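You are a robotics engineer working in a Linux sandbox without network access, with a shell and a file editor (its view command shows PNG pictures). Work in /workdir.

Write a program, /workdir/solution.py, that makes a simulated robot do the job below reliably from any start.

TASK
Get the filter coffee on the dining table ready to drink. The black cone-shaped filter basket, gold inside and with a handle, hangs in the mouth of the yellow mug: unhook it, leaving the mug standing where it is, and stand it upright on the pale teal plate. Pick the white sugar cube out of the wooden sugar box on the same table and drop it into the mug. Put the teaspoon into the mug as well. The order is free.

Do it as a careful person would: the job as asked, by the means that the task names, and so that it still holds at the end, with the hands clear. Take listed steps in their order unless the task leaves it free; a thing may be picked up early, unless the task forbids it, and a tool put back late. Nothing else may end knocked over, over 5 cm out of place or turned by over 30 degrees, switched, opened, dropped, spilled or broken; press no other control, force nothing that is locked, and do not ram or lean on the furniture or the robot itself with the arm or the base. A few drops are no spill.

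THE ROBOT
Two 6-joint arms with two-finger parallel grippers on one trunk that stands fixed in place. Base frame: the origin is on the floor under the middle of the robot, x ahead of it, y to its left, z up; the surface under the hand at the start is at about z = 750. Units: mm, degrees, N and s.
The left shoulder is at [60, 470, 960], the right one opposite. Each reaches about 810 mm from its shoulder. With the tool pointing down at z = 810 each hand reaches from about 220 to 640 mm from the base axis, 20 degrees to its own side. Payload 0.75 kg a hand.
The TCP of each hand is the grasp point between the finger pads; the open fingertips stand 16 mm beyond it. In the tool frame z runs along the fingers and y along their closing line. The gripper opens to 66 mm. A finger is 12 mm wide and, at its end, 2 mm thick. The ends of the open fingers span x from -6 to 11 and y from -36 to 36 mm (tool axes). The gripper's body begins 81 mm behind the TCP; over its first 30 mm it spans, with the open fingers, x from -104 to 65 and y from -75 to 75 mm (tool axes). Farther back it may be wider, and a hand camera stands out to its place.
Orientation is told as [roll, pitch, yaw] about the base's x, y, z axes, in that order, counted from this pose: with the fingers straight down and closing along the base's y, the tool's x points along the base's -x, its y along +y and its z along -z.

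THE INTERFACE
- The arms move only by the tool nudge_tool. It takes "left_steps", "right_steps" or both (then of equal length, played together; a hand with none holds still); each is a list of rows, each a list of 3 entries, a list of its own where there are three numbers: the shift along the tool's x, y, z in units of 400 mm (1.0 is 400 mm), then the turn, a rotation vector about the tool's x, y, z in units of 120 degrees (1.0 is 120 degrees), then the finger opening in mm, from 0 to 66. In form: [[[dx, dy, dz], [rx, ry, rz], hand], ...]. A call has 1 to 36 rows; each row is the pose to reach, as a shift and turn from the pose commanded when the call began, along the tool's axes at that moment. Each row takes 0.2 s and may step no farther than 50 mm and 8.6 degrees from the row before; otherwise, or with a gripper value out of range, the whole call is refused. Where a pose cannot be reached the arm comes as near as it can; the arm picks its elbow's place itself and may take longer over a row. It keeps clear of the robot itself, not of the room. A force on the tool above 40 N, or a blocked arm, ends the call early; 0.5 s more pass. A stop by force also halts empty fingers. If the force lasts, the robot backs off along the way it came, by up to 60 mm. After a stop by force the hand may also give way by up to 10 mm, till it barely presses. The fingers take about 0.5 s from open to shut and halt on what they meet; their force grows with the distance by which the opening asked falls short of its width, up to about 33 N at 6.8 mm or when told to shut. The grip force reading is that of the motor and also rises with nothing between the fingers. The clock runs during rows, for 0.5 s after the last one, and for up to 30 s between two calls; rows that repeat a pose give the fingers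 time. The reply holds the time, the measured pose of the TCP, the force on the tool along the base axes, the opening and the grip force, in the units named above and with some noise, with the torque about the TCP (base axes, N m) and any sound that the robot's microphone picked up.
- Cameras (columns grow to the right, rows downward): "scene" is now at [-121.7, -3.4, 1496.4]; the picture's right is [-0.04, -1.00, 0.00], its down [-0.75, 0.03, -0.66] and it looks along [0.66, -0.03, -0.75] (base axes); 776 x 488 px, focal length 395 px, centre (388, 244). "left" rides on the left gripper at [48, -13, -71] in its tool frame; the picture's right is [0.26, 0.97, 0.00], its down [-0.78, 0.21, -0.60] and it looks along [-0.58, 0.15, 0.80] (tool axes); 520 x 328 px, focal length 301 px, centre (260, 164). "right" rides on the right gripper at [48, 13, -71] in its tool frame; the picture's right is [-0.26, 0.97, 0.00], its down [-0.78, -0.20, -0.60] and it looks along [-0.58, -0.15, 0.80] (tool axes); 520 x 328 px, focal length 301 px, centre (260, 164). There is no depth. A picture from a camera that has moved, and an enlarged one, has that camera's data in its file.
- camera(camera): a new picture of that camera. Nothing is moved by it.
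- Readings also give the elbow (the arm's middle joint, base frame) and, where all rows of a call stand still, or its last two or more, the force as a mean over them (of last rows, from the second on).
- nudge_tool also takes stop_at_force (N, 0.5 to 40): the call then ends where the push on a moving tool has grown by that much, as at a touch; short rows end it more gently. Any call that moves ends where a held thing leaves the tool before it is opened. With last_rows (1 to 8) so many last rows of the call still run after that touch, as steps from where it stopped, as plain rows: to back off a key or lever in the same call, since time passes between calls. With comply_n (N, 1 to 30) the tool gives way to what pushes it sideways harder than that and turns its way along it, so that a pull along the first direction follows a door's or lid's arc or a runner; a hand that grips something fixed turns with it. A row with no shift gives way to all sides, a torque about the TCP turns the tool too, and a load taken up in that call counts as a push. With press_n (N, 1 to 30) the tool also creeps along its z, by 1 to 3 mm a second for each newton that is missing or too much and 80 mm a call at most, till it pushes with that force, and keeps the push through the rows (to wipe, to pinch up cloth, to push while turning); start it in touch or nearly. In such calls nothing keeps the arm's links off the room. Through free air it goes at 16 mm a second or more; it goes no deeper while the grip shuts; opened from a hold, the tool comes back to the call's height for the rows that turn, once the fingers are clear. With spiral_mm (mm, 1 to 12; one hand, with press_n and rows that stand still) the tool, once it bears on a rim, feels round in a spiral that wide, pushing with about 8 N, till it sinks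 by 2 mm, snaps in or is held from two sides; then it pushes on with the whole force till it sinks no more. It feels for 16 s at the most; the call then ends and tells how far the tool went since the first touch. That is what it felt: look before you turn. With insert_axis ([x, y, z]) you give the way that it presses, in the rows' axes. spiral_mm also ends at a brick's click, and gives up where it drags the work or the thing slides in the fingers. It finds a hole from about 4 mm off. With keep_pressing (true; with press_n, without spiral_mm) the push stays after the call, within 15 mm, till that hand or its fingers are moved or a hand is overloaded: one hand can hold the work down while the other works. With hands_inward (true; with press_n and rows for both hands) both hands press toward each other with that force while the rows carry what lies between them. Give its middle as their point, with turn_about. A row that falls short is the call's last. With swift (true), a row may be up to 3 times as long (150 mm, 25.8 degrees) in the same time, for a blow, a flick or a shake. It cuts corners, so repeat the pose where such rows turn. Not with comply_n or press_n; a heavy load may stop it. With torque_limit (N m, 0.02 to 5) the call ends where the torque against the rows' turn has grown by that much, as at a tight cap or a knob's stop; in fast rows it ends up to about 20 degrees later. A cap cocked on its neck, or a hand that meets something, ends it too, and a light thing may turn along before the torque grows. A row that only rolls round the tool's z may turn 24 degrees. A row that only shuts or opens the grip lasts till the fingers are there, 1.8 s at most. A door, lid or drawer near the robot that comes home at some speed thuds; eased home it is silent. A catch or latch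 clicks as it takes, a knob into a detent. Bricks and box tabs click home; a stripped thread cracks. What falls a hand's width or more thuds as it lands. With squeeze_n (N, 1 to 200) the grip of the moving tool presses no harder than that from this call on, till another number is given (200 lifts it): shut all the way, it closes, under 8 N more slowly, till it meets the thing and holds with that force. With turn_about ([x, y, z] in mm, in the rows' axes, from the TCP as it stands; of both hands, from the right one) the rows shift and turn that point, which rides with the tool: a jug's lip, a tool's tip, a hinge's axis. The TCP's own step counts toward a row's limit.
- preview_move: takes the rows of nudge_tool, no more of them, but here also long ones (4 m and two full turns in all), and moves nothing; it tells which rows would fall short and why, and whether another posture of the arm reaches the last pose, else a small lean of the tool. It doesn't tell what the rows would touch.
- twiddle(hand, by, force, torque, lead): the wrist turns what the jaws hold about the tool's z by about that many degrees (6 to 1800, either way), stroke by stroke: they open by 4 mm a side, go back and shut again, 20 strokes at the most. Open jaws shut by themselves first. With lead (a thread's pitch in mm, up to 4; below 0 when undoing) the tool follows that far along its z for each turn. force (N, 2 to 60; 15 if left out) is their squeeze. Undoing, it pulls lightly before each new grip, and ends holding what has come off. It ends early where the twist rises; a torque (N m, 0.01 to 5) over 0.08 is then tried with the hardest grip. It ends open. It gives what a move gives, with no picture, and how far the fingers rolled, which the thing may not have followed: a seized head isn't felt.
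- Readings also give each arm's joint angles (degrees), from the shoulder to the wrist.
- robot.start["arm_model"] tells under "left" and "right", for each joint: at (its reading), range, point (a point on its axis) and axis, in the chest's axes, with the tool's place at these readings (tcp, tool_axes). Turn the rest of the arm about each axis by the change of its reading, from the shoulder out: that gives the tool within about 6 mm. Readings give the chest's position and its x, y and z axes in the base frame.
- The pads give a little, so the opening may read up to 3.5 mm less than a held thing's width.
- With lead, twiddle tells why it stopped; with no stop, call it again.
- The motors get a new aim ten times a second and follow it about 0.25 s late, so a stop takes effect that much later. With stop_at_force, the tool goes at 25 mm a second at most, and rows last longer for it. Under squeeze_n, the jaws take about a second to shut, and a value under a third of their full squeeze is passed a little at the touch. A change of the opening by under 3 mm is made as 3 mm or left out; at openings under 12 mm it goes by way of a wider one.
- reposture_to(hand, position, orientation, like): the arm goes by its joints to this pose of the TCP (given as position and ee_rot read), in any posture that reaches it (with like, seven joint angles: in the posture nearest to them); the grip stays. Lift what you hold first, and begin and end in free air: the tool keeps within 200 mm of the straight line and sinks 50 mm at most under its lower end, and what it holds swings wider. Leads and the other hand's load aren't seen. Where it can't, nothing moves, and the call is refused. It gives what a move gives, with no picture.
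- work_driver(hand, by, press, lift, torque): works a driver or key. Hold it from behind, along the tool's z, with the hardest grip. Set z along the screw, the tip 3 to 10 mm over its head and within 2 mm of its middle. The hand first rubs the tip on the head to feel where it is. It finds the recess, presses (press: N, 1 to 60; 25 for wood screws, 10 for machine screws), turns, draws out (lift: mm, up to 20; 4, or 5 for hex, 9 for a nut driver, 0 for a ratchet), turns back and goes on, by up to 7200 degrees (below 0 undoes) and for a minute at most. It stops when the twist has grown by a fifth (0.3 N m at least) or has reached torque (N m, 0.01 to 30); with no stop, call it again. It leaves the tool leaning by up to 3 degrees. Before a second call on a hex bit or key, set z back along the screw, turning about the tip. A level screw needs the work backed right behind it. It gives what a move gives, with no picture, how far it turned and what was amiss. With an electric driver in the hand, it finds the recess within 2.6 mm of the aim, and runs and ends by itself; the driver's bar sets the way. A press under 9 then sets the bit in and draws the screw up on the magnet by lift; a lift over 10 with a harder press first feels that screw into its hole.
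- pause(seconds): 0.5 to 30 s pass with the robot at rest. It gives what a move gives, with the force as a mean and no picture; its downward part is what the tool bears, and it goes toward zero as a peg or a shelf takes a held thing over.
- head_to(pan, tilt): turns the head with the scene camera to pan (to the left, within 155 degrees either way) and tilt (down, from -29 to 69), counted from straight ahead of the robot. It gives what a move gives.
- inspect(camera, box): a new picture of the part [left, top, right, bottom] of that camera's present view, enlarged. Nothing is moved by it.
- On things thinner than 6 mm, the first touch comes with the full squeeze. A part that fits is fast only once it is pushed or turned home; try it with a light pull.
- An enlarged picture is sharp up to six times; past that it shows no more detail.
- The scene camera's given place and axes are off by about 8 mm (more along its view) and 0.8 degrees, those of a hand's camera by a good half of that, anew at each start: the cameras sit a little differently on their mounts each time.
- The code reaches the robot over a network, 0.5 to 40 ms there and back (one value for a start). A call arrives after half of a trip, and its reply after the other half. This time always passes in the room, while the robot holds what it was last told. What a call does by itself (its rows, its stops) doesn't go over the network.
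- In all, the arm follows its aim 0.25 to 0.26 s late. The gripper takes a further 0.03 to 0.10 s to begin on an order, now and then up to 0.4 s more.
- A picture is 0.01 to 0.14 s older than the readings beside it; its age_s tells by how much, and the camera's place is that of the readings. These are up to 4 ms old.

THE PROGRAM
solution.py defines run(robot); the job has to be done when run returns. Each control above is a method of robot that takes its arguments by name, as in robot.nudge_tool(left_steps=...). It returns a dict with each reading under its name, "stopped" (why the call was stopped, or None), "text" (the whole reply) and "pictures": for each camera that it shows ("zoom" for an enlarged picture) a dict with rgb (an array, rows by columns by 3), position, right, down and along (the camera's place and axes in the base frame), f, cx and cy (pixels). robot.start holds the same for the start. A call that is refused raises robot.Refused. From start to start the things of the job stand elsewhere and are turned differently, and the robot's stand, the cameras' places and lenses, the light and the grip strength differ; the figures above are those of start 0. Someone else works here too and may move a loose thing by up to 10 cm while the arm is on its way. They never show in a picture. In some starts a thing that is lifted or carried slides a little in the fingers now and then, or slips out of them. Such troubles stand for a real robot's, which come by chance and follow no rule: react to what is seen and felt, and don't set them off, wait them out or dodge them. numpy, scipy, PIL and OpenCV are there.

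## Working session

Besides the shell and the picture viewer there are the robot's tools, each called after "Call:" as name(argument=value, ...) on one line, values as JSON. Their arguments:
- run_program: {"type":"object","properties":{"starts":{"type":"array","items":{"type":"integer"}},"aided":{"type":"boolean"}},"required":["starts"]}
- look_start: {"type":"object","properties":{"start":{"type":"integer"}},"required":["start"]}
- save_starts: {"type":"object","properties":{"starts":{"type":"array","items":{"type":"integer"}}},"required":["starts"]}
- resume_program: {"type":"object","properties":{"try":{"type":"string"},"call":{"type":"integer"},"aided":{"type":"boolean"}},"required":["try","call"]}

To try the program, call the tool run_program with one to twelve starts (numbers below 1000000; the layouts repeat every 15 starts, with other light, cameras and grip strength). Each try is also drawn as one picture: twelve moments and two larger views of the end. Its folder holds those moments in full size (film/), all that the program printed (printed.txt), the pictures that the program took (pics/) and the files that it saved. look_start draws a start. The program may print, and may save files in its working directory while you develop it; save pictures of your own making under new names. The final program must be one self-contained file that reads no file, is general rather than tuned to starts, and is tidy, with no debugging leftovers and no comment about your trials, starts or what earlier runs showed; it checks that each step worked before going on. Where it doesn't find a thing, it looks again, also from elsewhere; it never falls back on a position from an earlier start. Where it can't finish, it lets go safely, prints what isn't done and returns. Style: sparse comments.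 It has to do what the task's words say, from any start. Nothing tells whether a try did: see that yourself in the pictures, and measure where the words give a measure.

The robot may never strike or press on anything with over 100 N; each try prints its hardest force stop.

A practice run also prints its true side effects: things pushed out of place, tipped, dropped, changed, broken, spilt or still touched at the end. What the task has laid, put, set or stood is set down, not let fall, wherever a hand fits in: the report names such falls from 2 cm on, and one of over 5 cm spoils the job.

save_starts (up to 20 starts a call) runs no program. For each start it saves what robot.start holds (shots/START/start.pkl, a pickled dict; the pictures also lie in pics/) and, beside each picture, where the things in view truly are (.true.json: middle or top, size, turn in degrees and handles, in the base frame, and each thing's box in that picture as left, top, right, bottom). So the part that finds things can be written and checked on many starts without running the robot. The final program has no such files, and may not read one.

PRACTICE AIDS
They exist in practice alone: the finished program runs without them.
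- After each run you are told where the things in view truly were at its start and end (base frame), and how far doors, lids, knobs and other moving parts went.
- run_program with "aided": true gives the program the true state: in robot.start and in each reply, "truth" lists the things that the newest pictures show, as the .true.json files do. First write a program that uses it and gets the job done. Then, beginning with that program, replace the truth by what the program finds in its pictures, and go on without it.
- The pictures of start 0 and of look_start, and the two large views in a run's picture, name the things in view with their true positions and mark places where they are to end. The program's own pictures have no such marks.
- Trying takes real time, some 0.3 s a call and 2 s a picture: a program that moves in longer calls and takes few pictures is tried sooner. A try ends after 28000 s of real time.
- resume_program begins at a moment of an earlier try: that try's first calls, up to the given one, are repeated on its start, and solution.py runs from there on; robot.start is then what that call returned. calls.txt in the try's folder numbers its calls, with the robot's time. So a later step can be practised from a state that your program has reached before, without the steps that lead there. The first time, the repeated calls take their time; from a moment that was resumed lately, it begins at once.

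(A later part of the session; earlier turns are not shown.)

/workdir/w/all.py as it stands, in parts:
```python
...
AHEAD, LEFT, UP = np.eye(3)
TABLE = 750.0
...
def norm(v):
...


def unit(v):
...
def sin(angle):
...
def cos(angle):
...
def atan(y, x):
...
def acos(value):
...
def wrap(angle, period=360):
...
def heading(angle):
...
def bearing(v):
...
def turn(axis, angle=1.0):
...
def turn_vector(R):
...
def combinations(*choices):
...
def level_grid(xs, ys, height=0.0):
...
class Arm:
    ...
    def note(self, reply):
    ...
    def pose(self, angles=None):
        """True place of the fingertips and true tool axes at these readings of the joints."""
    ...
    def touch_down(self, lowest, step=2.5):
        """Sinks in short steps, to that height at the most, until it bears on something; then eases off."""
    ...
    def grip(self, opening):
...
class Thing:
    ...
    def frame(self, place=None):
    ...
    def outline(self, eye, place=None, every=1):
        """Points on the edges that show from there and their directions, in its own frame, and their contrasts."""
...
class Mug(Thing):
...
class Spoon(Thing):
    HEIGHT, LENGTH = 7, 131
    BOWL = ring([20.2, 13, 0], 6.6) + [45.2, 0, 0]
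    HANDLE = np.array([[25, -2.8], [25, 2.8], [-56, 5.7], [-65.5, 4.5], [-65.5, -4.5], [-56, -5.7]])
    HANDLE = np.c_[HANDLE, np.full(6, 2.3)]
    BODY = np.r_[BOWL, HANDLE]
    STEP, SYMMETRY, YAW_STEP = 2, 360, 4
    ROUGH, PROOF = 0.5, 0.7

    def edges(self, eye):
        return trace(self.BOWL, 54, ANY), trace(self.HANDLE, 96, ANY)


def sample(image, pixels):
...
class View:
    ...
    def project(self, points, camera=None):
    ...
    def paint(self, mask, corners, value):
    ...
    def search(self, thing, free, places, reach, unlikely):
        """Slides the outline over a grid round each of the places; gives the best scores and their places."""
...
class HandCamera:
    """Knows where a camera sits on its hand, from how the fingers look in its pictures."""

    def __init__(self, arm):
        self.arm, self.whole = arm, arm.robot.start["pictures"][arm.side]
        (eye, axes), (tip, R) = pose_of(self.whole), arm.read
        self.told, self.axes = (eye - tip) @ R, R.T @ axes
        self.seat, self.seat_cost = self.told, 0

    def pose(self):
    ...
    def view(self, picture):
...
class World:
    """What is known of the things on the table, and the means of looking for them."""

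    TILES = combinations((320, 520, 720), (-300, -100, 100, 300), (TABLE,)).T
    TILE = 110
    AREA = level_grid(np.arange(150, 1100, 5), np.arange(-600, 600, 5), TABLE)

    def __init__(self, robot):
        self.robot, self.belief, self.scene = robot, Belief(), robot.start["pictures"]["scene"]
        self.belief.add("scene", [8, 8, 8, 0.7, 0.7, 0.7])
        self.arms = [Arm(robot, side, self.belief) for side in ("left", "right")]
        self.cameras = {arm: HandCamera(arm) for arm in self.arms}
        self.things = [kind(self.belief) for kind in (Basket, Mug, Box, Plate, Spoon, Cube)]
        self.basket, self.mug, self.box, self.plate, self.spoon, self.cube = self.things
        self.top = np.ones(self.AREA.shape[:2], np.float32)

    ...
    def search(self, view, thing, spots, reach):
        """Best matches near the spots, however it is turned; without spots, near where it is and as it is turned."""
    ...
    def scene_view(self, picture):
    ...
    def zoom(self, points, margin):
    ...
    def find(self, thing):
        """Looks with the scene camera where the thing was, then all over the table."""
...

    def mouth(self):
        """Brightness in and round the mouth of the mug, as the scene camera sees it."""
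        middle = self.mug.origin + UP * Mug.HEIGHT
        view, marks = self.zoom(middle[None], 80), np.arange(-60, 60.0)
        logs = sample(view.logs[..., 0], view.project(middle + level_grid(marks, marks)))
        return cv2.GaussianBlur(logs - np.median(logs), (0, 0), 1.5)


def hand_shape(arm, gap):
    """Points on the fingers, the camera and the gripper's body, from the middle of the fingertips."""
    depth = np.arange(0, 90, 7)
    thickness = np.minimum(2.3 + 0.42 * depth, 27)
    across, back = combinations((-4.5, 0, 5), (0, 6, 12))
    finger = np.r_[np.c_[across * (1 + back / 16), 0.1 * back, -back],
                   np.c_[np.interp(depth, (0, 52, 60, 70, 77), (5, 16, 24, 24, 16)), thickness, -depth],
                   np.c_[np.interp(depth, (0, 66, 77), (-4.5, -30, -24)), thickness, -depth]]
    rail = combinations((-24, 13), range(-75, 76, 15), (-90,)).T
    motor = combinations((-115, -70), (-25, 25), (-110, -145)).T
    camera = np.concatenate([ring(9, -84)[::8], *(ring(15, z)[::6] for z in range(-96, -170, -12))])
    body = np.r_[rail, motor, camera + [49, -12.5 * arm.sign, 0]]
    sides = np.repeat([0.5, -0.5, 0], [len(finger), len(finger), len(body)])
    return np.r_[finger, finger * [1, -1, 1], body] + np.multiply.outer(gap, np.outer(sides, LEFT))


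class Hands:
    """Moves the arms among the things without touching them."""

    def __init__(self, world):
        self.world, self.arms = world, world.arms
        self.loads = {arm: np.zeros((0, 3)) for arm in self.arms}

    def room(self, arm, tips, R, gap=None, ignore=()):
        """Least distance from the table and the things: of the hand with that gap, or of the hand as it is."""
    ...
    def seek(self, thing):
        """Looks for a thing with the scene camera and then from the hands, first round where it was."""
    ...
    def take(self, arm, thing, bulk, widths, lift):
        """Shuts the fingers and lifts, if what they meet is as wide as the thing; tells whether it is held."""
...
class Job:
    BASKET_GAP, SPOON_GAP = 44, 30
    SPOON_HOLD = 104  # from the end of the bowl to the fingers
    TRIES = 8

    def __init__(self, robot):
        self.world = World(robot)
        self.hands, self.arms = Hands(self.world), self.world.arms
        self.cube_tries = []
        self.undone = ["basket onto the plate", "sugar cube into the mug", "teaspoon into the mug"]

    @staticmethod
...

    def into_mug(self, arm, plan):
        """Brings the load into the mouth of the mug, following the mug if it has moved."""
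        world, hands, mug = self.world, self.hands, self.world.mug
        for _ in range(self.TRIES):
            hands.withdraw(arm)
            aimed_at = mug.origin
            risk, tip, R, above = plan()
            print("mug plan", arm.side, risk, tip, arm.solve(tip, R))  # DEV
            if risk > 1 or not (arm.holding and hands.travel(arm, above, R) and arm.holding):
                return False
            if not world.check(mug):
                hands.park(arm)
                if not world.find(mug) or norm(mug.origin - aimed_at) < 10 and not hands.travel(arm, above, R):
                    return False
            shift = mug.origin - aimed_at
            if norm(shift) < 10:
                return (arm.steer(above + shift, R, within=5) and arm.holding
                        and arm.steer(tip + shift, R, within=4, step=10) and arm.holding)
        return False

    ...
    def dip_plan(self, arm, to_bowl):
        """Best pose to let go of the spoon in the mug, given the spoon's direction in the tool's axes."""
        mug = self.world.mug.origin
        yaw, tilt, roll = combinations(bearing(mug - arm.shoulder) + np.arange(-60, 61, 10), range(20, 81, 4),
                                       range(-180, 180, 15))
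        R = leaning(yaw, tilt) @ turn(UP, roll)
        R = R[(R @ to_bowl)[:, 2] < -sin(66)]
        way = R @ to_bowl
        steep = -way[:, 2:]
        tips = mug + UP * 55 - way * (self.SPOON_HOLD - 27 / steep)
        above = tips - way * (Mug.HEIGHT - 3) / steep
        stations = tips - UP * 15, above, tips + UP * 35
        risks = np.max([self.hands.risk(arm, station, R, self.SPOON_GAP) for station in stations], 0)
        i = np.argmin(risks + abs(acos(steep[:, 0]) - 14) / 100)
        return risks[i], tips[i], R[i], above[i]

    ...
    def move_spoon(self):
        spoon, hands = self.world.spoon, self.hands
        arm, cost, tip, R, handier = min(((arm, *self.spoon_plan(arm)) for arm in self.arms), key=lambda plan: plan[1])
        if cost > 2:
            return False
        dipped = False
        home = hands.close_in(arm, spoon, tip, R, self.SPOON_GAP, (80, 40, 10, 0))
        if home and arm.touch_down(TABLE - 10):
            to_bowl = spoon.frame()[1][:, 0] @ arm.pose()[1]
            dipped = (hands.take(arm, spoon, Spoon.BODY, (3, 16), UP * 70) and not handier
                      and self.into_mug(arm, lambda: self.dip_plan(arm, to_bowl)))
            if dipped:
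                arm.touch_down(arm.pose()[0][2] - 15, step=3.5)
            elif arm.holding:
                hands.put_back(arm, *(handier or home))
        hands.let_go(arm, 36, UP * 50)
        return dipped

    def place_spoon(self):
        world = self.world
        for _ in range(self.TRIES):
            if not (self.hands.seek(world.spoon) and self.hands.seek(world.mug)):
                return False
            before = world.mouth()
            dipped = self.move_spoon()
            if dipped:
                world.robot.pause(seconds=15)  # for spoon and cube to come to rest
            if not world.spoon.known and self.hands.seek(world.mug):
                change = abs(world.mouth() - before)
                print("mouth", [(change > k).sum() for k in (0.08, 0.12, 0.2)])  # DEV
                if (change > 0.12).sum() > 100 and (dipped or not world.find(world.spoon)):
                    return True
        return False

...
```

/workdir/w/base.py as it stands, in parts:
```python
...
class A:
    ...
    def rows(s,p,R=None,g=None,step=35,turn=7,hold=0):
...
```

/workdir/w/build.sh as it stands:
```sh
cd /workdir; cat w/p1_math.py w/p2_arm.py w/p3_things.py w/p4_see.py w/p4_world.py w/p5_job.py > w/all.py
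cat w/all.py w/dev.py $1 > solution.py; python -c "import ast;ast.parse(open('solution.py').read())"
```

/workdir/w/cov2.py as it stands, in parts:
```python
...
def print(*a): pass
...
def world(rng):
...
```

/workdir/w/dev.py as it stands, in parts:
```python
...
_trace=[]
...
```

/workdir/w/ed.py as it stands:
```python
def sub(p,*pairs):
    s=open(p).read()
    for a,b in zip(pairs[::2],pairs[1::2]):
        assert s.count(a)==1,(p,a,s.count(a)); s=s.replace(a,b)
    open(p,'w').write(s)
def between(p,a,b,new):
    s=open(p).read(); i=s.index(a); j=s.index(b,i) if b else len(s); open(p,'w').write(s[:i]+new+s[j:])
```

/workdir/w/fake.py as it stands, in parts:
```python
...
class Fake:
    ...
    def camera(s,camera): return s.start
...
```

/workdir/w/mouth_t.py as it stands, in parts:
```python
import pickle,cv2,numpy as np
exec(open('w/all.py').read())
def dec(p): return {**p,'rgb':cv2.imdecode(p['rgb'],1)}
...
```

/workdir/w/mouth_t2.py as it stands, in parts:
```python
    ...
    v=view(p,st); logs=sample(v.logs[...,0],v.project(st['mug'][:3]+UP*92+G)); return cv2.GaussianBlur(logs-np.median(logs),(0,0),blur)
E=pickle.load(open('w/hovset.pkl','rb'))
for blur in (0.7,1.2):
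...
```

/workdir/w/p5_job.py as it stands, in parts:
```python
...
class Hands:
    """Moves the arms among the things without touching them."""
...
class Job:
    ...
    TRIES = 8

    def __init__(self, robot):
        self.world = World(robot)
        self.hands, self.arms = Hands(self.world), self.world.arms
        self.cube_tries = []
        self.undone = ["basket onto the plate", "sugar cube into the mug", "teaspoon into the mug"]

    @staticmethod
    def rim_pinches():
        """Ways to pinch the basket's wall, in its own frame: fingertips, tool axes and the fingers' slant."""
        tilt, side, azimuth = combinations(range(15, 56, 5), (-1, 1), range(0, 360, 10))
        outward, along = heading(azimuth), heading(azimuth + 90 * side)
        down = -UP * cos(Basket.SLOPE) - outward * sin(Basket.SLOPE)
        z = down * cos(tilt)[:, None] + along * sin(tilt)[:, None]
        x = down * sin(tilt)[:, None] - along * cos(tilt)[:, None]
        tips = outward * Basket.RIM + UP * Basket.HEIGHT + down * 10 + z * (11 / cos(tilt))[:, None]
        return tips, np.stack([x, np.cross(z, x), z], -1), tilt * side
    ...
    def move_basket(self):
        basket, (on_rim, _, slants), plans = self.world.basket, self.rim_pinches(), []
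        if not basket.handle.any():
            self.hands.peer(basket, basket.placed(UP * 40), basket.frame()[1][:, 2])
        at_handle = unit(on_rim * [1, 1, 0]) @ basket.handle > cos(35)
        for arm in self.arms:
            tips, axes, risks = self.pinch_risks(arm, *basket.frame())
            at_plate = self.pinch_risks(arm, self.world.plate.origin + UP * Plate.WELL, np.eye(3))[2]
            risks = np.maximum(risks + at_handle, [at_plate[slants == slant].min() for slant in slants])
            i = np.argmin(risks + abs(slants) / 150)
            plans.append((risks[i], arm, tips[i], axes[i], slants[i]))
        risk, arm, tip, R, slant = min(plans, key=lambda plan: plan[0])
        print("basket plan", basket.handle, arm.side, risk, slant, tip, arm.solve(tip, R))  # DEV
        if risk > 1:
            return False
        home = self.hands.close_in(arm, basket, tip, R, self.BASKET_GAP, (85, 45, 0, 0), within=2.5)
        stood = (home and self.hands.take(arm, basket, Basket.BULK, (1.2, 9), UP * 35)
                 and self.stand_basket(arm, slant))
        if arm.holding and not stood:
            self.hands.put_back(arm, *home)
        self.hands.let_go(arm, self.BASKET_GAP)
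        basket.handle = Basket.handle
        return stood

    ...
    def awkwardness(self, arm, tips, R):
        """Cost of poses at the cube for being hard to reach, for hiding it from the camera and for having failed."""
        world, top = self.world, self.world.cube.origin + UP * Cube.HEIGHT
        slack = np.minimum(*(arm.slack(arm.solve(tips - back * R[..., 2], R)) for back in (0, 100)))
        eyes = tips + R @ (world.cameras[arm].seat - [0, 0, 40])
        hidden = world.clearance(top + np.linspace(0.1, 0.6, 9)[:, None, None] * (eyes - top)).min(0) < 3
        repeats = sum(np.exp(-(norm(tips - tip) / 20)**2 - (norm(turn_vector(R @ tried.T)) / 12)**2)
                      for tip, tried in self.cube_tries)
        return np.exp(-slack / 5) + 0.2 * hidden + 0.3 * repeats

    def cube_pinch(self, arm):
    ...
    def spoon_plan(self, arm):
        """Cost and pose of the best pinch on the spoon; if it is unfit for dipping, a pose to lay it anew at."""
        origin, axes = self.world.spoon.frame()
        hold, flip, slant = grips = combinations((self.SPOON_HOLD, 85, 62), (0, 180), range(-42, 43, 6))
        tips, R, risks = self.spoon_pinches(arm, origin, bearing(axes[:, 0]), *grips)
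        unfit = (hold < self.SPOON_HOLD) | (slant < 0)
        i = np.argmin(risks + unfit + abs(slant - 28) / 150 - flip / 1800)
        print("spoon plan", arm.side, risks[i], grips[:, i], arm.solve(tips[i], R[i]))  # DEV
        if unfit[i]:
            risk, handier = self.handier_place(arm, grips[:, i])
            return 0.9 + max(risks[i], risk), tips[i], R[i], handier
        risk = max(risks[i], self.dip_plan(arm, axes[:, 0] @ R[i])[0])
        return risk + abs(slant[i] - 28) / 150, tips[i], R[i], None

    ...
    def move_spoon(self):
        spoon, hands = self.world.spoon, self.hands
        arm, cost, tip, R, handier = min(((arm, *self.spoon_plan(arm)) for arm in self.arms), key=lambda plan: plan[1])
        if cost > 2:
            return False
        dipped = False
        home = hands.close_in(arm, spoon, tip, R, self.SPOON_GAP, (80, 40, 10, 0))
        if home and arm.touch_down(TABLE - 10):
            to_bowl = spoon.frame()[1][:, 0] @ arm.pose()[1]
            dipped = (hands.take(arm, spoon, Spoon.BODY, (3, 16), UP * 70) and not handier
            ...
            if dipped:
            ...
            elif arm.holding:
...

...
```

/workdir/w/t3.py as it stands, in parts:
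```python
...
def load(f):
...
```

```bash
cd /workdir; cat > w/hov_t.py <<'EOF'
import pickle,cv2,numpy as np,sys,time
exec(open('w/all.py').read())
def dec(p): return {**p,'rgb':cv2.imdecode(p['rgb'],1)}
def held(w,arm,view,grip):
    spoon,(tip,R)=w.spoon,arm.pose()
    pivots,holds=combinations(range(-44,45,4),(96,104,112))
    axes=R@turn(LEFT,pivots)@grip
    origins=tip+axes[...,0]*(holds-Spoon.LENGTH/2)[:,None]
    leans=unit(np.cross(UP,axes[...,2]))*acos(axes[:,2,2:])
    places=np.c_[origins,leans[:,:2],bearing((turn(-leans)@axes)[...,0])]
    for point in tip+hand_shape(arm,arm.gap)@R.T: view.paint(view.open,point+7*combinations(*[(-1,1)]*3).T,0)
    view.paint(view.open,tip+hand_shape(arm,arm.gap)[lambda_(arm)]@R.T,0)
    expected=tip+R@grip[:,0]*(104-65.5)
    res=view.search(spoon,view.open.astype(np.float32),places,REACH,lambda thing,spots:PEN*norm(spots-expected))
    return res
lambda_=lambda arm:hand_shape(arm,arm.gap)[:,2]<-88
REACH,PEN=int(sys.argv[1]),float(sys.argv[2]); ims=[]; rows=[]
for e in pickle.load(open('w/hovset.pkl','rb')):
    if 'hover' not in e: continue
    class Rb: start={**e['start'],'pictures':{k:dec(p) for k,p in e['start']['pictures'].items()}}
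    w=World(Rb); arm=w.arms[e['side']=='right']
    r,st=e['grasp']; arm.note(r); w.belief[arm.side]=st[arm.side]; grip=arm.pose()[1].T@w.spoon.frame(st['spoon'])[1]
    p,st,r=e['hover']; arm.note(r); w.belief['scene']=st['scene']; v=w.scene_view(dec(p))
    t=time.time(); score,place=held(w,arm,v,grip)[0]; o,A=w.spoon.frame(place); tip,R=arm.pose()
    b=A[:,0]@R; piv=wrap(atan(b[2],b[0])-atan(grip[2,0],grip[0,0])); side=abs(R[:,1]@unit((tip-v.camera()[0])*[1,1,0]))
    im=np.ascontiguousarray(dec(p)['rgb'][...,::-1]); im[v.open==0]=im[v.open==0]//2+np.uint8([90,0,0])
    for u in v.project(o+w.spoon.outline(v.camera()[0],place,3)[0]@A.T): cv2.circle(im,tuple(np.round(u).astype(int).tolist()),1,(0,0,255),-1)
    h,W=im.shape[:2]; im=cv2.resize(im[:int(h*.6),int(W*.28):int(W*.72)],(256,220)); cv2.putText(im,f"{e['d'][-5:]} {piv:.0f} {score:.2f}",(4,212),0,.55,(0,0,255),2)
    rows.append((abs(piv),e['d'][5:],round(piv),round(float(score),2),round(side,2),im))
print(time.time()-t)
rows.sort(key=lambda x:-x[0]); print([x[1:5] for x in rows[:15]]); print(np.unique([x[2] for x in rows],return_counts=True)); print(np.percentile([x[3] for x in rows],[0,10,50,90])); print(np.histogram([x[4] for x in rows],5,(0,1))[0])
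ims=[x[5] for x in rows[:15]]; cv2.imwrite('w/hov_fit.png',np.vstack([np.hstack(ims[i:i+5]) for i in (0,5,10)]))
EOF
python w/hov_t.py 6 0.002
```

```text
0.13508272171020508
[('047_start4', -16, 0.23, np.float64(0.98)), ('043_start70206', 12, 0.22, np.float64(0.94)), ('028_start139', 8, 0.08, np.float64(0.1)), ('046_start90337', 8, 0.24, np.float64(0.99)), ('028_start140', 8, 0.07, np.float64(0.12)), ('045_start90331', 8, 0.09, np.float64(0.1)), ('031_start52178', 4, 0.07, np.float64(0.12)), ('045_start90328', -4, 0.11, np.float64(0.01)), ('045_start90335', 4, 0.09, np.float64(0.12)), ('046_start90346', 4, -0.0, np.float64(0.11)), ('028_start136', 4, 0.1, np.float64(0.1)), ('029_start148', -4, 0.11, np.float64(0.01)), ('029_start149', 4, 0.29, np.float64(0.99)), ('029_start151', 4, 0.1, np.float64(0.12)), ('029_start155', 4, 0.09, np.float64(0.11))]
(array([-16,  -4,   0,   4,   8,  12]), array([ 1, 11, 56, 22,  4,  1]))
[0.   0.   0.24 0.31]
[34  8  0  0 53]
```

View /workdir/w/hov_fit.png

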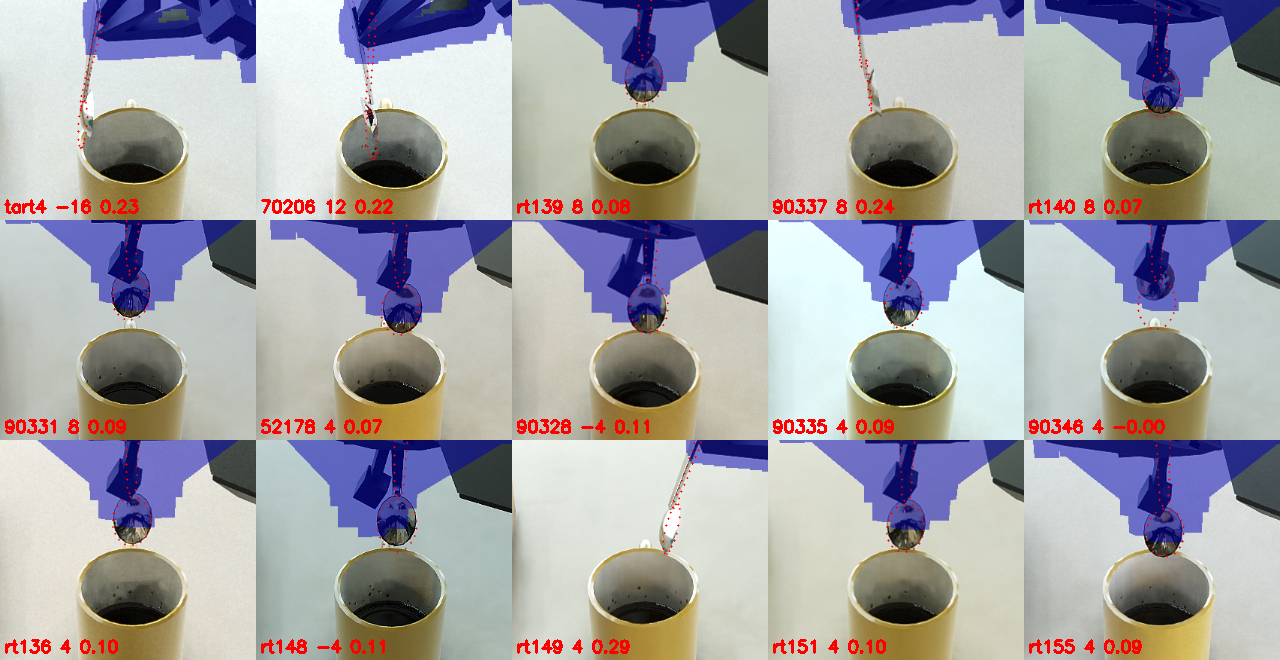

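```bash
cd /workdir; python - <<'EOF'
import sys; sys.path.insert(0,'w')
from ed import *
sub('w/p4_world.py','''    def mouth(self):
        """Brightness in and round the mouth of the mug, as the scene camera sees it."""
        middle = self.mug.origin + UP * Mug.HEIGHT
        view, marks = self.zoom(middle[None], 80), np.arange(-60, 60.0)
        logs = sample(view.logs[..., 0], view.project(middle + level_grid(marks, marks)))
        return cv2.GaussianBlur(logs - np.median(logs), (0, 0), 1.5)
''','''    def spoon_has_turned(self, arm):
        """Looks with the scene camera how the spoon hangs in the fingers, and notes it if that has changed."""
        spoon, (tip, R) = self.spoon, arm.pose()
        pivots, holds = combinations(range(-52, 53, 4), Spoon.HOLD + np.array([-8, 0, 8]))
        axes = R @ turn(LEFT, pivots) @ spoon.in_hand
        origins = tip + axes[..., 0] * (holds - Spoon.LENGTH / 2)[:, None]
        leans = unit(np.cross(UP, axes[..., 2])) * acos(axes[:, 2, 2:])
        places = np.c_[origins, leans[:, :2], bearing((turn(-leans) @ axes)[..., 0])]
        view, expected = self.zoom(origins, 80), origins[len(origins) // 2]
        for point in tip + hand_shape(arm, arm.gap) @ R.T:
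            view.paint(view.open, point + 7 * combinations(*[(-1, 1)] * 3).T, 0)
        score, place = view.search(spoon, view.open.astype(np.float32), places, 6,
                                   lambda _, spots: 0.002 * norm(spots - expected))[0]
        seen = R.T @ spoon.frame(place)[1]
        print("hang", round(score, 2), turn_vector(seen @ spoon.in_hand.T))  # DEV
        if score < 0.1 or acos(seen[:, 0] @ spoon.in_hand[:, 0]) < 6:
            return False
        spoon.in_hand = seen
        return True

    def mouth(self):
        """Brightness in and round the mouth of the mug, as the scene camera sees it."""
        middle = self.mug.origin + UP * Mug.HEIGHT
        view = self.zoom(middle[None], 80)
        logs = sample(view.logs[..., 0], view.project(middle + self.PATCH))
        return cv2.GaussianBlur(logs - np.median(logs), (0, 0), 1.2)

    def mouth_has_changed(self, before):
        """Tells whether something new shows inside the rim of the mug."""
        now, play = self.mouth(), np.ones((3, 3))
        change = np.maximum(now - cv2.dilate(before, play), cv2.erode(before, play) - now)
        print("mouth", [(change[norm(self.PATCH) < Mug.RADIUS] > 0.1).sum()])  # DEV
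        return (change[norm(self.PATCH) < Mug.RADIUS] > 0.1).sum() > 60
''','''    AREA = level_grid(np.arange(150, 1100, 5), np.arange(-600, 600, 5), TABLE)
''','''    AREA = level_grid(np.arange(150, 1100, 5), np.arange(-600, 600, 5), TABLE)
    PATCH = level_grid(np.arange(-60, 60), np.arange(-60, 60))
''')
sub('w/p3_things.py','''    HEIGHT, LENGTH = 7, 131
''','''    HEIGHT, LENGTH = 7, 131
    HOLD = 104  # from the end of the bowl to the fingers
''','''    ROUGH, PROOF = 0.5, 0.7
''','''    ROUGH, PROOF = 0.5, 0.7
    in_hand = None  # its axes in those of the tool that holds it
''')
s=open('w/p5_job.py').read()
s=s.replace('''    SPOON_HOLD = 104  # from the end of the bowl to the fingers
''','').replace('self.SPOON_HOLD','Spoon.HOLD')
# hand_shape belongs with the arm
i=s.index('def hand_shape'); j=s.index('class Hands:'); hs=s[i:j]; s=s[j:]
open('w/p5_job.py','w').write(s)
w=open('w/p4_world.py').read(); open('w/p4_world.py','w').write(hs+w)
sub('w/p5_job.py','''    def into_mug(self, arm, plan):
        """Brings the load into the mouth of the mug, following the mug if it has moved."""''',
'''    def into_mug(self, arm, plan, has_slid=lambda arm: False):
        """Brings the load into the mouth of the mug, planning anew if the mug has moved or the load has slid."""''',
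'''            if norm(shift) < 10:
''','''            if norm(shift) < 10 and not has_slid(arm):
''',
'''        i = np.argmin(risks + abs(acos(steep[:, 0]) - 14) / 100)
''','''        side_on = abs(R[..., 1] @ heading(bearing(mug - self.world.scene["position"])))  # so that a slide shows
        i = np.argmin(risks + abs(acos(steep[:, 0]) - 14) / 100 - side_on / 2)
''',
'''            to_bowl = spoon.frame()[1][:, 0] @ arm.pose()[1]
            dipped = (hands.take(arm, spoon, Spoon.BODY, (3, 16), UP * 70) and not handier
                      and self.into_mug(arm, lambda: self.dip_plan(arm, to_bowl)))
''','''            spoon.in_hand = arm.pose()[1].T @ spoon.frame()[1]
            dipped = (hands.take(arm, spoon, Spoon.BODY, (3, 16), UP * 70) and not handier and self.into_mug(
                arm, lambda: self.dip_plan(arm, spoon.in_hand[:, 0]), self.world.spoon_has_turned))
''',
'''            if not world.spoon.known and self.hands.seek(world.mug):
                change = abs(world.mouth() - before)
                print("mouth", [(change > k).sum() for k in (0.08, 0.12, 0.2)])  # DEV
                if (change > 0.12).sum() > 100 and (dipped or not world.find(world.spoon)):
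                    return True
''','''            if not world.spoon.known and self.hands.seek(world.mug) and world.mouth_has_changed(before):
                return True
''')
EOF
sh w/build.sh; cat > w/dip_t.py <<'EOF'
import pickle,cv2,numpy as np,sys,glob
exec(open('w/all.py').read())
log=pickle.load(open('runs/046_start90346/log.pkl','rb')); st=log[0][2]
class Rb: start={**st,'pictures':{k:{**p,'rgb':cv2.imdecode(p['rgb'],1)} for k,p in st['pictures'].items()}}
j=Job(Rb); w=j.world
for mx,my in ((462,-30),(462,-80),(512,-30),(512,20),(562,-30),(562,20)):
    w.belief['mug']=[mx,my,750,0,0,0]; w.belief['box']=[mx+93,my+170,750,0,0,0]; w.mug.known=w.box.known=True
    for arm in j.arms[::-1]:
        o=[]
        for a in (10,20,30,40,55,70,90,120,150):
            risk,tip,R,above=j.dip_plan(arm,np.array([cos(a),0,sin(a)])); side=abs(R[:,1]@heading(bearing(w.mug.origin-w.scene['position'])))
            o.append(f'{a}:{min(risk,9):.2f}/{side:.1f}')
        print(mx,my,arm.side[0],' '.join(o))
EOF
python w/dip_t.py
```

```text
462 -30 r 10:0.04/1.0 20:0.03/1.0 30:0.02/1.0 40:0.02/1.0 55:0.03/1.0 70:0.02/1.0 90:0.03/1.0 120:0.03/1.0 150:0.02/1.0
462 -30 l 10:0.03/1.0 20:0.03/1.0 30:0.03/1.0 40:0.03/1.0 55:0.03/1.0 70:0.03/1.0 90:0.04/1.0 120:0.02/1.0 150:0.02/1.0
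462 -80 r 10:0.05/1.0 20:0.03/1.0 30:0.03/1.0 40:0.02/1.0 55:0.03/1.0 70:0.02/1.0 90:0.03/1.0 120:0.03/1.0 150:0.02/1.0
462 -80 l 10:0.04/1.0 20:0.03/1.0 30:0.04/1.0 40:0.04/1.0 55:0.03/1.0 70:0.04/1.0 90:0.11/1.0 120:0.03/1.0 150:0.05/1.0
512 -30 r 10:0.04/1.0 20:0.03/1.0 30:0.02/1.0 40:0.03/1.0 55:0.03/1.0 70:0.02/1.0 90:0.04/1.0 120:0.02/1.0 150:0.02/1.0
512 -30 l 10:0.04/1.0 20:0.04/1.0 30:0.04/1.0 40:0.04/1.0 55:0.03/1.0 70:0.04/1.0 90:0.10/1.0 120:0.03/1.0 150:0.05/1.0
512 20 r 10:0.04/1.0 20:0.04/1.0 30:0.04/1.0 40:0.03/1.0 55:0.03/1.0 70:0.04/1.0 90:0.08/1.0 120:0.03/1.0 150:0.04/1.0
512 20 l 10:0.04/1.0 20:0.03/1.0 30:0.02/1.0 40:0.03/1.0 55:0.03/1.0 70:0.03/1.0 90:0.05/1.0 120:0.02/1.0 150:0.02/1.0
562 -30 r 10:0.04/1.0 20:0.04/1.0 30:0.04/1.0 40:0.04/1.0 55:0.03/1.0 70:0.04/1.0 90:0.09/1.0 120:0.03/1.0 150:0.04/1.0
562 -30 l 10:0.06/1.0 20:0.08/1.0 30:0.06/1.0 40:0.04/1.0 55:0.04/1.0 70:0.07/0.9 90:9.00/0.7 120:0.05/1.0 150:0.06/1.0
562 20 r 10:0.06/1.0 20:0.09/1.0 30:0.07/1.0 40:0.04/1.0 55:0.03/1.0 70:0.07/1.0 90:1.56/0.8 120:0.03/1.0 150:0.06/1.0
562 20 l 10:0.04/1.0 20:0.04/1.0 30:0.04/1.0 40:0.04/1.0 55:0.03/1.0 70:0.04/1.0 90:0.10/1.0 120:0.03/1.0 150:0.05/1.0
```

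```bash
cd /workdir; awk '/spoon plan left/{f++} f>=1 && f<=2' runs/047_start5/trace.txt | cut -c1-170 | head -24
```

```text
spoon plan left 788251.7258159209 [62.  0.  0.] [ -58.9    1.1   -0.    -1.2   91.6 -148. ]
spoon plan right 0.14666471478772686 [104.   0.  42.] [  16.5   42.5  -97.1   66.1   44.7 -127.3]
  #50 t73.1 r 21 [ 442.2 -282.   807.9] [0.1, -40.9, 90.8] F [1.8, 1.1, 5.1] gap 30.0 follow travel close_in
  #51 inspect right None
     SEE 51 right spoon NO sc 0.12 seen 1.00 bo 0.43 sur 0 [ 440.1 -176.7  749.9   -0.     0.    89.9] [-0.8 -1.  -0.6  0.8 -0.5  0. ]
  #52 t75.0 r 6 [ 438.9 -283.1  852.8] [1.2, -40.9, 90.1] F [-2.0, -0.2, -9.4] gap 30.0 follow glide shift
  #53 t79.6 r 20 [ 330.7 -399.7 1075.9] [-1.8, 0.6, 0.2] F [1.2, -0.8, -8.5] gap 30.0 follow travel park
  #54 inspect scene None
     SEE 54 scene spoon ok sc 0.51 seen 1.00 bo 0.93 sur 0 [ 441.8 -178.7  750.     0.     0.    89.6] [-0.8 -1.4 12.3 -0.2 -0.3  0.1]
  #55 inspect scene None
     SEE 55 scene mug ok sc 0.46 seen 1.00 bo 0.79 sur 0 [515.  -29.6 750.   -0.   -0.2   1.7] [-0.3 -1.5 12.7 -0.2 -0.2  0.1]
  #56 inspect scene None
spoon plan left 788851.8183420689 [62.  0.  0.] [ -58.9    1.    -0.    -1.1   91.6 -148. ]
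spoon plan right 0.14673804201155627 [104.   0.  42.] [  16.6   42.5  -97.2   66.2   44.6 -127.4]
  #57 t85.6 r 21 [ 440.  -282.7  809. ] [-0.1, -40.9, 90.9] F [4.1, 1.2, 5.2] gap 30.0 follow travel close_in
  #58 inspect right None
     SEE 58 right spoon NO sc 0.13 seen 1.00 bo 0.44 sur 0 [ 439.8 -176.2  749.9   -0.     0.    90. ] [-0.8 -1.  -0.6  0.8 -0.5  0. ]
  #59 t87.5 r 6 [ 439.3 -283.1  855.7] [0.3, -40.9, 90.6] F [0.2, 0.9, -9.2] gap 30.0 follow glide shift
  #60 t92.0 r 20 [ 331.5 -399.4 1078.4] [-1.6, 0.3, 0.4] F [3.4, -0.6, -6.0] gap 30.0 follow travel park
  #61 inspect scene None
     SEE 61 scene spoon ok sc 0.52 seen 1.00 bo 0.93 sur 0 [ 441.6 -178.7  750.     0.     0.    89.6] [-0.4 -1.4 12.8 -0.2 -0.2  0.1]
  #62 inspect scene None
     SEE 62 scene mug ok sc 0.44 seen 1.00 bo 0.78 sur -0 [514.8 -29.6 750.   -0.   -0.2   0.2] [ 0.1 -1.5 13.2 -0.2 -0.2  0.1]
  #63 inspect scene None
```

```bash
cd /workdir; python - <<'EOF'
import sys; sys.path.insert(0,'w')
from ed import *
s=open('w/p5_job.py').read().replace('self.cube_tries','self.tried'); open('w/p5_job.py','w').write(s)
sub('w/p5_job.py','''        repeats = sum(np.exp(-(norm(tips - tip) / 20)**2 - (norm(turn_vector(R @ tried.T)) / 12)**2)
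                      for tip, tried in self.tried)
        return np.exp(-slack / 5) + 0.2 * hidden + 0.3 * repeats
''','''        return np.exp(-slack / 5) + 0.2 * hidden + self.repeats(tips, R)
''','''    @staticmethod
    def rim_pinches():''','''    def repeats(self, tips, R):
        """Cost of poses for being like those that have been tried in vain."""
        return 0.3 * sum(np.exp(-(norm(tips - tip) / 20)**2 - (norm(turn_vector(R @ axes.T)) / 12)**2)
                         for tip, axes in self.tried)

    @staticmethod
    def rim_pinches():''',
'''            i = np.argmin(risks + abs(slants) / 150)
''','''            i = np.argmin(risks + abs(slants) / 150 + self.repeats(tips, axes))
''','''        stood = (home and self.hands.take(arm, basket''','''        if not home:
            self.tried.append((tip, R))
        stood = (home and self.hands.take(arm, basket''',
'''        i = np.argmin(risks + unfit + abs(slant - 28) / 150 - flip / 1800)
''','''        i = np.argmin(risks + unfit + abs(slant - 28) / 150 - flip / 1800 + self.repeats(tips, R))
''','''        if home and arm.touch_down(TABLE - 10):
''','''        if not home:
            self.tried.append((tip, R))
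        elif arm.touch_down(TABLE - 10):
''')
EOF
cat > w/hack_pivot.py <<'EOF'

# practice only: the spoon's angle in the hand is told wrongly, to try the look before the dip
_take=Hands.take
def take(self,arm,thing,*a):
    if thing is self.world.spoon:
        rng=np.random.default_rng(int(abs(self.world.robot.start['left_position'][0])*10)); k=rng.choice([-32,-24,-16,16,24,-40])
        thing.in_hand=turn(LEFT,k)@thing.in_hand; print('! told wrong by',k)
    return _take(self,arm,thing,*a)
Hands.take=take
_turned=World.spoon_has_turned
def turned(w,arm):
    r=_turned(w,arm); print('!',_trace[-1] if _trace[-1].startswith('hang') else '',r); return r
World.spoon_has_turned=turned
Job.place_cube=lambda self:True
EOF
sh w/build.sh w/hack_pivot.py; awk '/def move_spoon/{f=1} /def do/{f=0} f' w/p5_job.py
```

```text
    def move_spoon(self):
        spoon, hands = self.world.spoon, self.hands
        arm, cost, tip, R, handier = min(((arm, *self.spoon_plan(arm)) for arm in self.arms), key=lambda plan: plan[1])
        if cost > 2:
            return False
        dipped = False
        home = hands.close_in(arm, spoon, tip, R, self.SPOON_GAP, (80, 40, 10, 0))
        if not home:
            self.tried.append((tip, R))
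        elif arm.touch_down(TABLE - 10):
            spoon.in_hand = arm.pose()[1].T @ spoon.frame()[1]
            dipped = (hands.take(arm, spoon, Spoon.BODY, (3, 16), UP * 70) and not handier and self.into_mug(
                arm, lambda: self.dip_plan(arm, spoon.in_hand[:, 0]), self.world.spoon_has_turned))
            if dipped:
                arm.touch_down(arm.pose()[0][2] - 15, step=3.5)
            elif arm.holding:
                hands.put_back(arm, *(handier or home))
        hands.let_go(arm, 36, UP * 50)
        return dipped

    def place_spoon(self):
        world = self.world
        for _ in range(self.TRIES):
            if not (self.hands.seek(world.spoon) and self.hands.seek(world.mug)):
                return False
            before = world.mouth()
            dipped = self.move_spoon()
            if dipped:
                world.robot.pause(seconds=15)  # for spoon and cube to come to rest
            if not world.spoon.known and self.hands.seek(world.mug) and world.mouth_has_changed(before):
                return True
        return False
```

Call:
run_program(starts=[0,1,3,6,10,11,12,14], aided=true)

```text
start 0: the program ran to its end; ended at 130 s after 88 calls; force stops 0; side effects: none; picture: runs/048_start0/film.png
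truly, at the start (base frame, mm): filter basket middle [474.0, -30.0, 882.0], turned 0.0 degrees; teal plate middle [328.0, 269.0, 758.0], turned -30.0 degrees; sugar cube middle [540.0, 140.0, 762.0], turned 0.0 degrees; yellow mug middle [475.0, -30.0, 796.0], turned 0.0 degrees; teaspoon middle [390.0, -180.0, 753.0], turned 90.0 degrees; wooden sugar box middle [555.0, 140.0, 777.0], turned 0.0 degrees
truly, at the end (base frame, mm): filter basket middle [334.0, 284.0, 796.0], turned 67.0 degrees; teal plate middle [328.0, 269.0, 758.0], turned -30.0 degrees; sugar cube middle [540.0, 140.0, 762.0], turned 0.0 degrees; yellow mug middle [475.0, -30.0, 796.0], turned 0.0 degrees; teaspoon middle [463.0, -23.0, 809.0], turned -94.0 degrees
! told wrong by -32
! hang 0.27 [ 0. 32.  0.] True
! hang 0.3 [ 0. -0. -0.] False
Done.
cpu 21

start 1: the program ran to its end; ended at 132 s after 88 calls; force stops 0; side effects: none; picture: runs/048_start1/film.png
truly, at the start (base frame, mm): filter basket middle [524.0, -30.0, 882.0], turned 0.0 degrees; teal plate middle [399.0, 262.0, 758.0], turned 176.0 degrees; sugar cube middle [590.0, 140.0, 762.0], turned 0.0 degrees; yellow mug middle [525.0, -30.0, 796.0], turned 0.0 degrees; teaspoon middle [440.0, -180.0, 753.0], turned 90.0 degrees; wooden sugar box middle [605.0, 140.0, 777.0], turned 0.0 degrees
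truly, at the end (base frame, mm): filter basket middle [409.0, 278.0, 796.0], turned 61.0 degrees; teal plate middle [399.0, 262.0, 758.0], turned 176.0 degrees; sugar cube middle [590.0, 140.0, 762.0], turned 0.0 degrees; yellow mug middle [525.0, -30.0, 796.0], turned 0.0 degrees; teaspoon middle [514.0, -23.0, 809.0], turned -89.0 degrees
! told wrong by 24
! hang 0.22 [  0. -24.  -0.] True
! hang 0.28 [ 0. -0. -0.] False
Done.
cpu 21

start 3: the program ran to its end; ended at 133 s after 87 calls; force stops 0; side effects: none; picture: runs/048_start3/film.png
truly, at the start (base frame, mm): filter basket middle [524.0, 20.0, 882.0], turned 0.0 degrees; teal plate middle [340.0, 212.0, 758.0], turned 174.0 degrees; sugar cube middle [590.0, 190.0, 762.0], turned 0.0 degrees; yellow mug middle [525.0, 20.0, 796.0], turned 0.0 degrees; teaspoon middle [440.0, -130.0, 753.0], turned 90.0 degrees; wooden sugar box middle [605.0, 190.0, 777.0], turned 0.0 degrees
truly, at the end (base frame, mm): filter basket middle [354.0, 203.0, 796.0], turned -31.0 degrees; teal plate middle [340.0, 212.0, 758.0], turned 174.0 degrees; sugar cube middle [590.0, 190.0, 762.0], turned 0.0 degrees; yellow mug middle [525.0, 20.0, 796.0], turned 0.0 degrees; teaspoon middle [509.0, 13.0, 808.0], turned 102.0 degrees
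! told wrong by -16
! hang 0.31 [-0. 16.  0.] True
! hang 0.32 [0. 0. 0.] False
Done.
cpu 21

start 6: the program ran to its end; ended at 148 s after 99 calls; force stops 0; side effects: none; picture: runs/048_start6/film.png
truly, at the start (base frame, mm): filter basket middle [474.0, -80.0, 882.0], turned 0.0 degrees; teal plate middle [313.0, 134.0, 758.0], turned -30.0 degrees; sugar cube middle [540.0, 90.0, 762.0], turned 0.0 degrees; yellow mug middle [475.0, -80.0, 796.0], turned 0.0 degrees; teaspoon middle [390.0, -230.0, 753.0], turned 90.0 degrees; wooden sugar box middle [555.0, 90.0, 777.0], turned 0.0 degrees
truly, at the end (base frame, mm): filter basket middle [321.0, 155.0, 796.0], turned 61.0 degrees; teal plate middle [313.0, 134.0, 758.0], turned -30.0 degrees; sugar cube middle [540.0, 90.0, 762.0], turned 0.0 degrees; yellow mug middle [475.0, -80.0, 796.0], turned 0.0 degrees; teaspoon middle [462.0, -73.0, 809.0], turned -93.0 degrees
! told wrong by -24
! hang 0.34 [ 0. 24. -0.] True
! hang 0.32 [-0. -0. -0.] False
Done.
cpu 22

start 10: the program ran to its end; ended at 260 s after 163 calls; force stops 0; side effects: none; picture: runs/048_start10/film.png
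truly, at the start (base frame, mm): filter basket middle [574.0, -30.0, 882.0], turned 0.0 degrees; teal plate middle [418.0, 157.0, 758.0], turned -87.0 degrees; sugar cube middle [640.0, 140.0, 762.0], turned 0.0 degrees; yellow mug middle [575.0, -30.0, 796.0], turned 0.0 degrees; teaspoon middle [490.0, -180.0, 753.0], turned 90.0 degrees
truly, at the end (base frame, mm): filter basket middle [433.0, 168.0, 796.0], turned 41.0 degrees; teal plate middle [418.0, 157.0, 758.0], turned -87.0 degrees; sugar cube middle [640.0, 140.0, 762.0], turned 0.0 degrees; yellow mug middle [575.0, -30.0, 796.0], turned 0.0 degrees; teaspoon middle [563.0, -37.0, 809.0], turned 94.0 degrees
! told wrong by -24
  #77 !! stopped in row 5 (right hand): the held thing left the tool; the commanded pose is now the measured one []
! told wrong by -24
  #110 !! stopped in row 9 (right hand): the held thing left the tool; the commanded pose is now the measured one []
! told wrong by -24
! hang 0.21 [-0. 20.  0.] True
! hang 0.25 [-0.  4. -0.] False
Done.
cpu 62

start 11: the program ran to its end; ended at 127 s after 84 calls; force stops 0; side effects: none; picture: runs/048_start11/film.png
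truly, at the start (base frame, mm): filter basket middle [574.0, 20.0, 882.0], turned 0.0 degrees; teal plate middle [426.0, 305.0, 758.0], turned -89.0 degrees; sugar cube middle [640.0, 190.0, 762.0], turned 0.0 degrees; yellow mug middle [575.0, 20.0, 796.0], turned 0.0 degrees; teaspoon middle [490.0, -130.0, 753.0], turned 90.0 degrees
truly, at the end (base frame, mm): filter basket middle [440.0, 295.0, 796.0], turned -25.0 degrees; teal plate middle [426.0, 305.0, 758.0], turned -89.0 degrees; sugar cube middle [640.0, 190.0, 762.0], turned 0.0 degrees; yellow mug middle [575.0, 20.0, 796.0], turned 0.0 degrees; teaspoon middle [559.0, 28.0, 809.0], turned -57.0 degrees
! told wrong by -24
! hang 0.31 [-0. 24.  0.] True
! hang 0.26 [ 0. -0. -0.] False
Done.
cpu 21

start 12: the program ran to its end; ended at 172 s after 120 calls; force stops 0; side effects: none; picture: runs/048_start12/film.png
truly, at the start (base frame, mm): filter basket middle [524.0, -30.0, 882.0], turned 0.0 degrees; teal plate middle [348.0, 175.0, 758.0], turned 68.0 degrees; sugar cube middle [590.0, 140.0, 762.0], turned 0.0 degrees; yellow mug middle [525.0, -30.0, 796.0], turned 0.0 degrees; teaspoon middle [440.0, -180.0, 753.0], turned 90.0 degrees
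truly, at the end (base frame, mm): filter basket middle [359.0, 154.0, 796.0], turned -49.0 degrees; teal plate middle [348.0, 175.0, 758.0], turned 68.0 degrees; sugar cube middle [590.0, 140.0, 762.0], turned 0.0 degrees; yellow mug middle [525.0, -30.0, 796.0], turned 0.0 degrees; teaspoon middle [510.0, -23.0, 808.0], turned -102.0 degrees
! told wrong by 16
  #71 !! stopped in row 4 (right hand): the held thing left the tool; the commanded pose is now the measured one []
! told wrong by 16
! hang 0.36 [ -0. -16.   0.] True
! hang 0.3 [-0.  0.  0.] False
Done.
cpu 29

start 14: the program ran to its end; ended at 145 s after 96 calls; force stops 0; side effects: none; picture: runs/048_start14/film.png
truly, at the start (base frame, mm): filter basket middle [524.0, 20.0, 882.0], turned 0.0 degrees; teal plate middle [341.0, 232.0, 758.0], turned -94.0 degrees; sugar cube middle [590.0, 190.0, 762.0], turned 0.0 degrees; yellow mug middle [525.0, 20.0, 796.0], turned 0.0 degrees; teaspoon middle [440.0, -130.0, 753.0], turned 90.0 degrees; wooden sugar box middle [605.0, 190.0, 777.0], turned 0.0 degrees
truly, at the end (base frame, mm): filter basket middle [357.0, 240.0, 796.0], turned 30.0 degrees; teal plate middle [341.0, 232.0, 758.0], turned -94.0 degrees; sugar cube middle [590.0, 190.0, 762.0], turned 0.0 degrees; yellow mug middle [525.0, 20.0, 796.0], turned 0.0 degrees; teaspoon middle [514.0, -5.0, 818.0], turned 100.0 degrees
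! told wrong by 16
! hang 0.28 [ -0. -20.   0.] True
! hang 0.28 [0. 4. 0.] False
Done.
cpu 23
```

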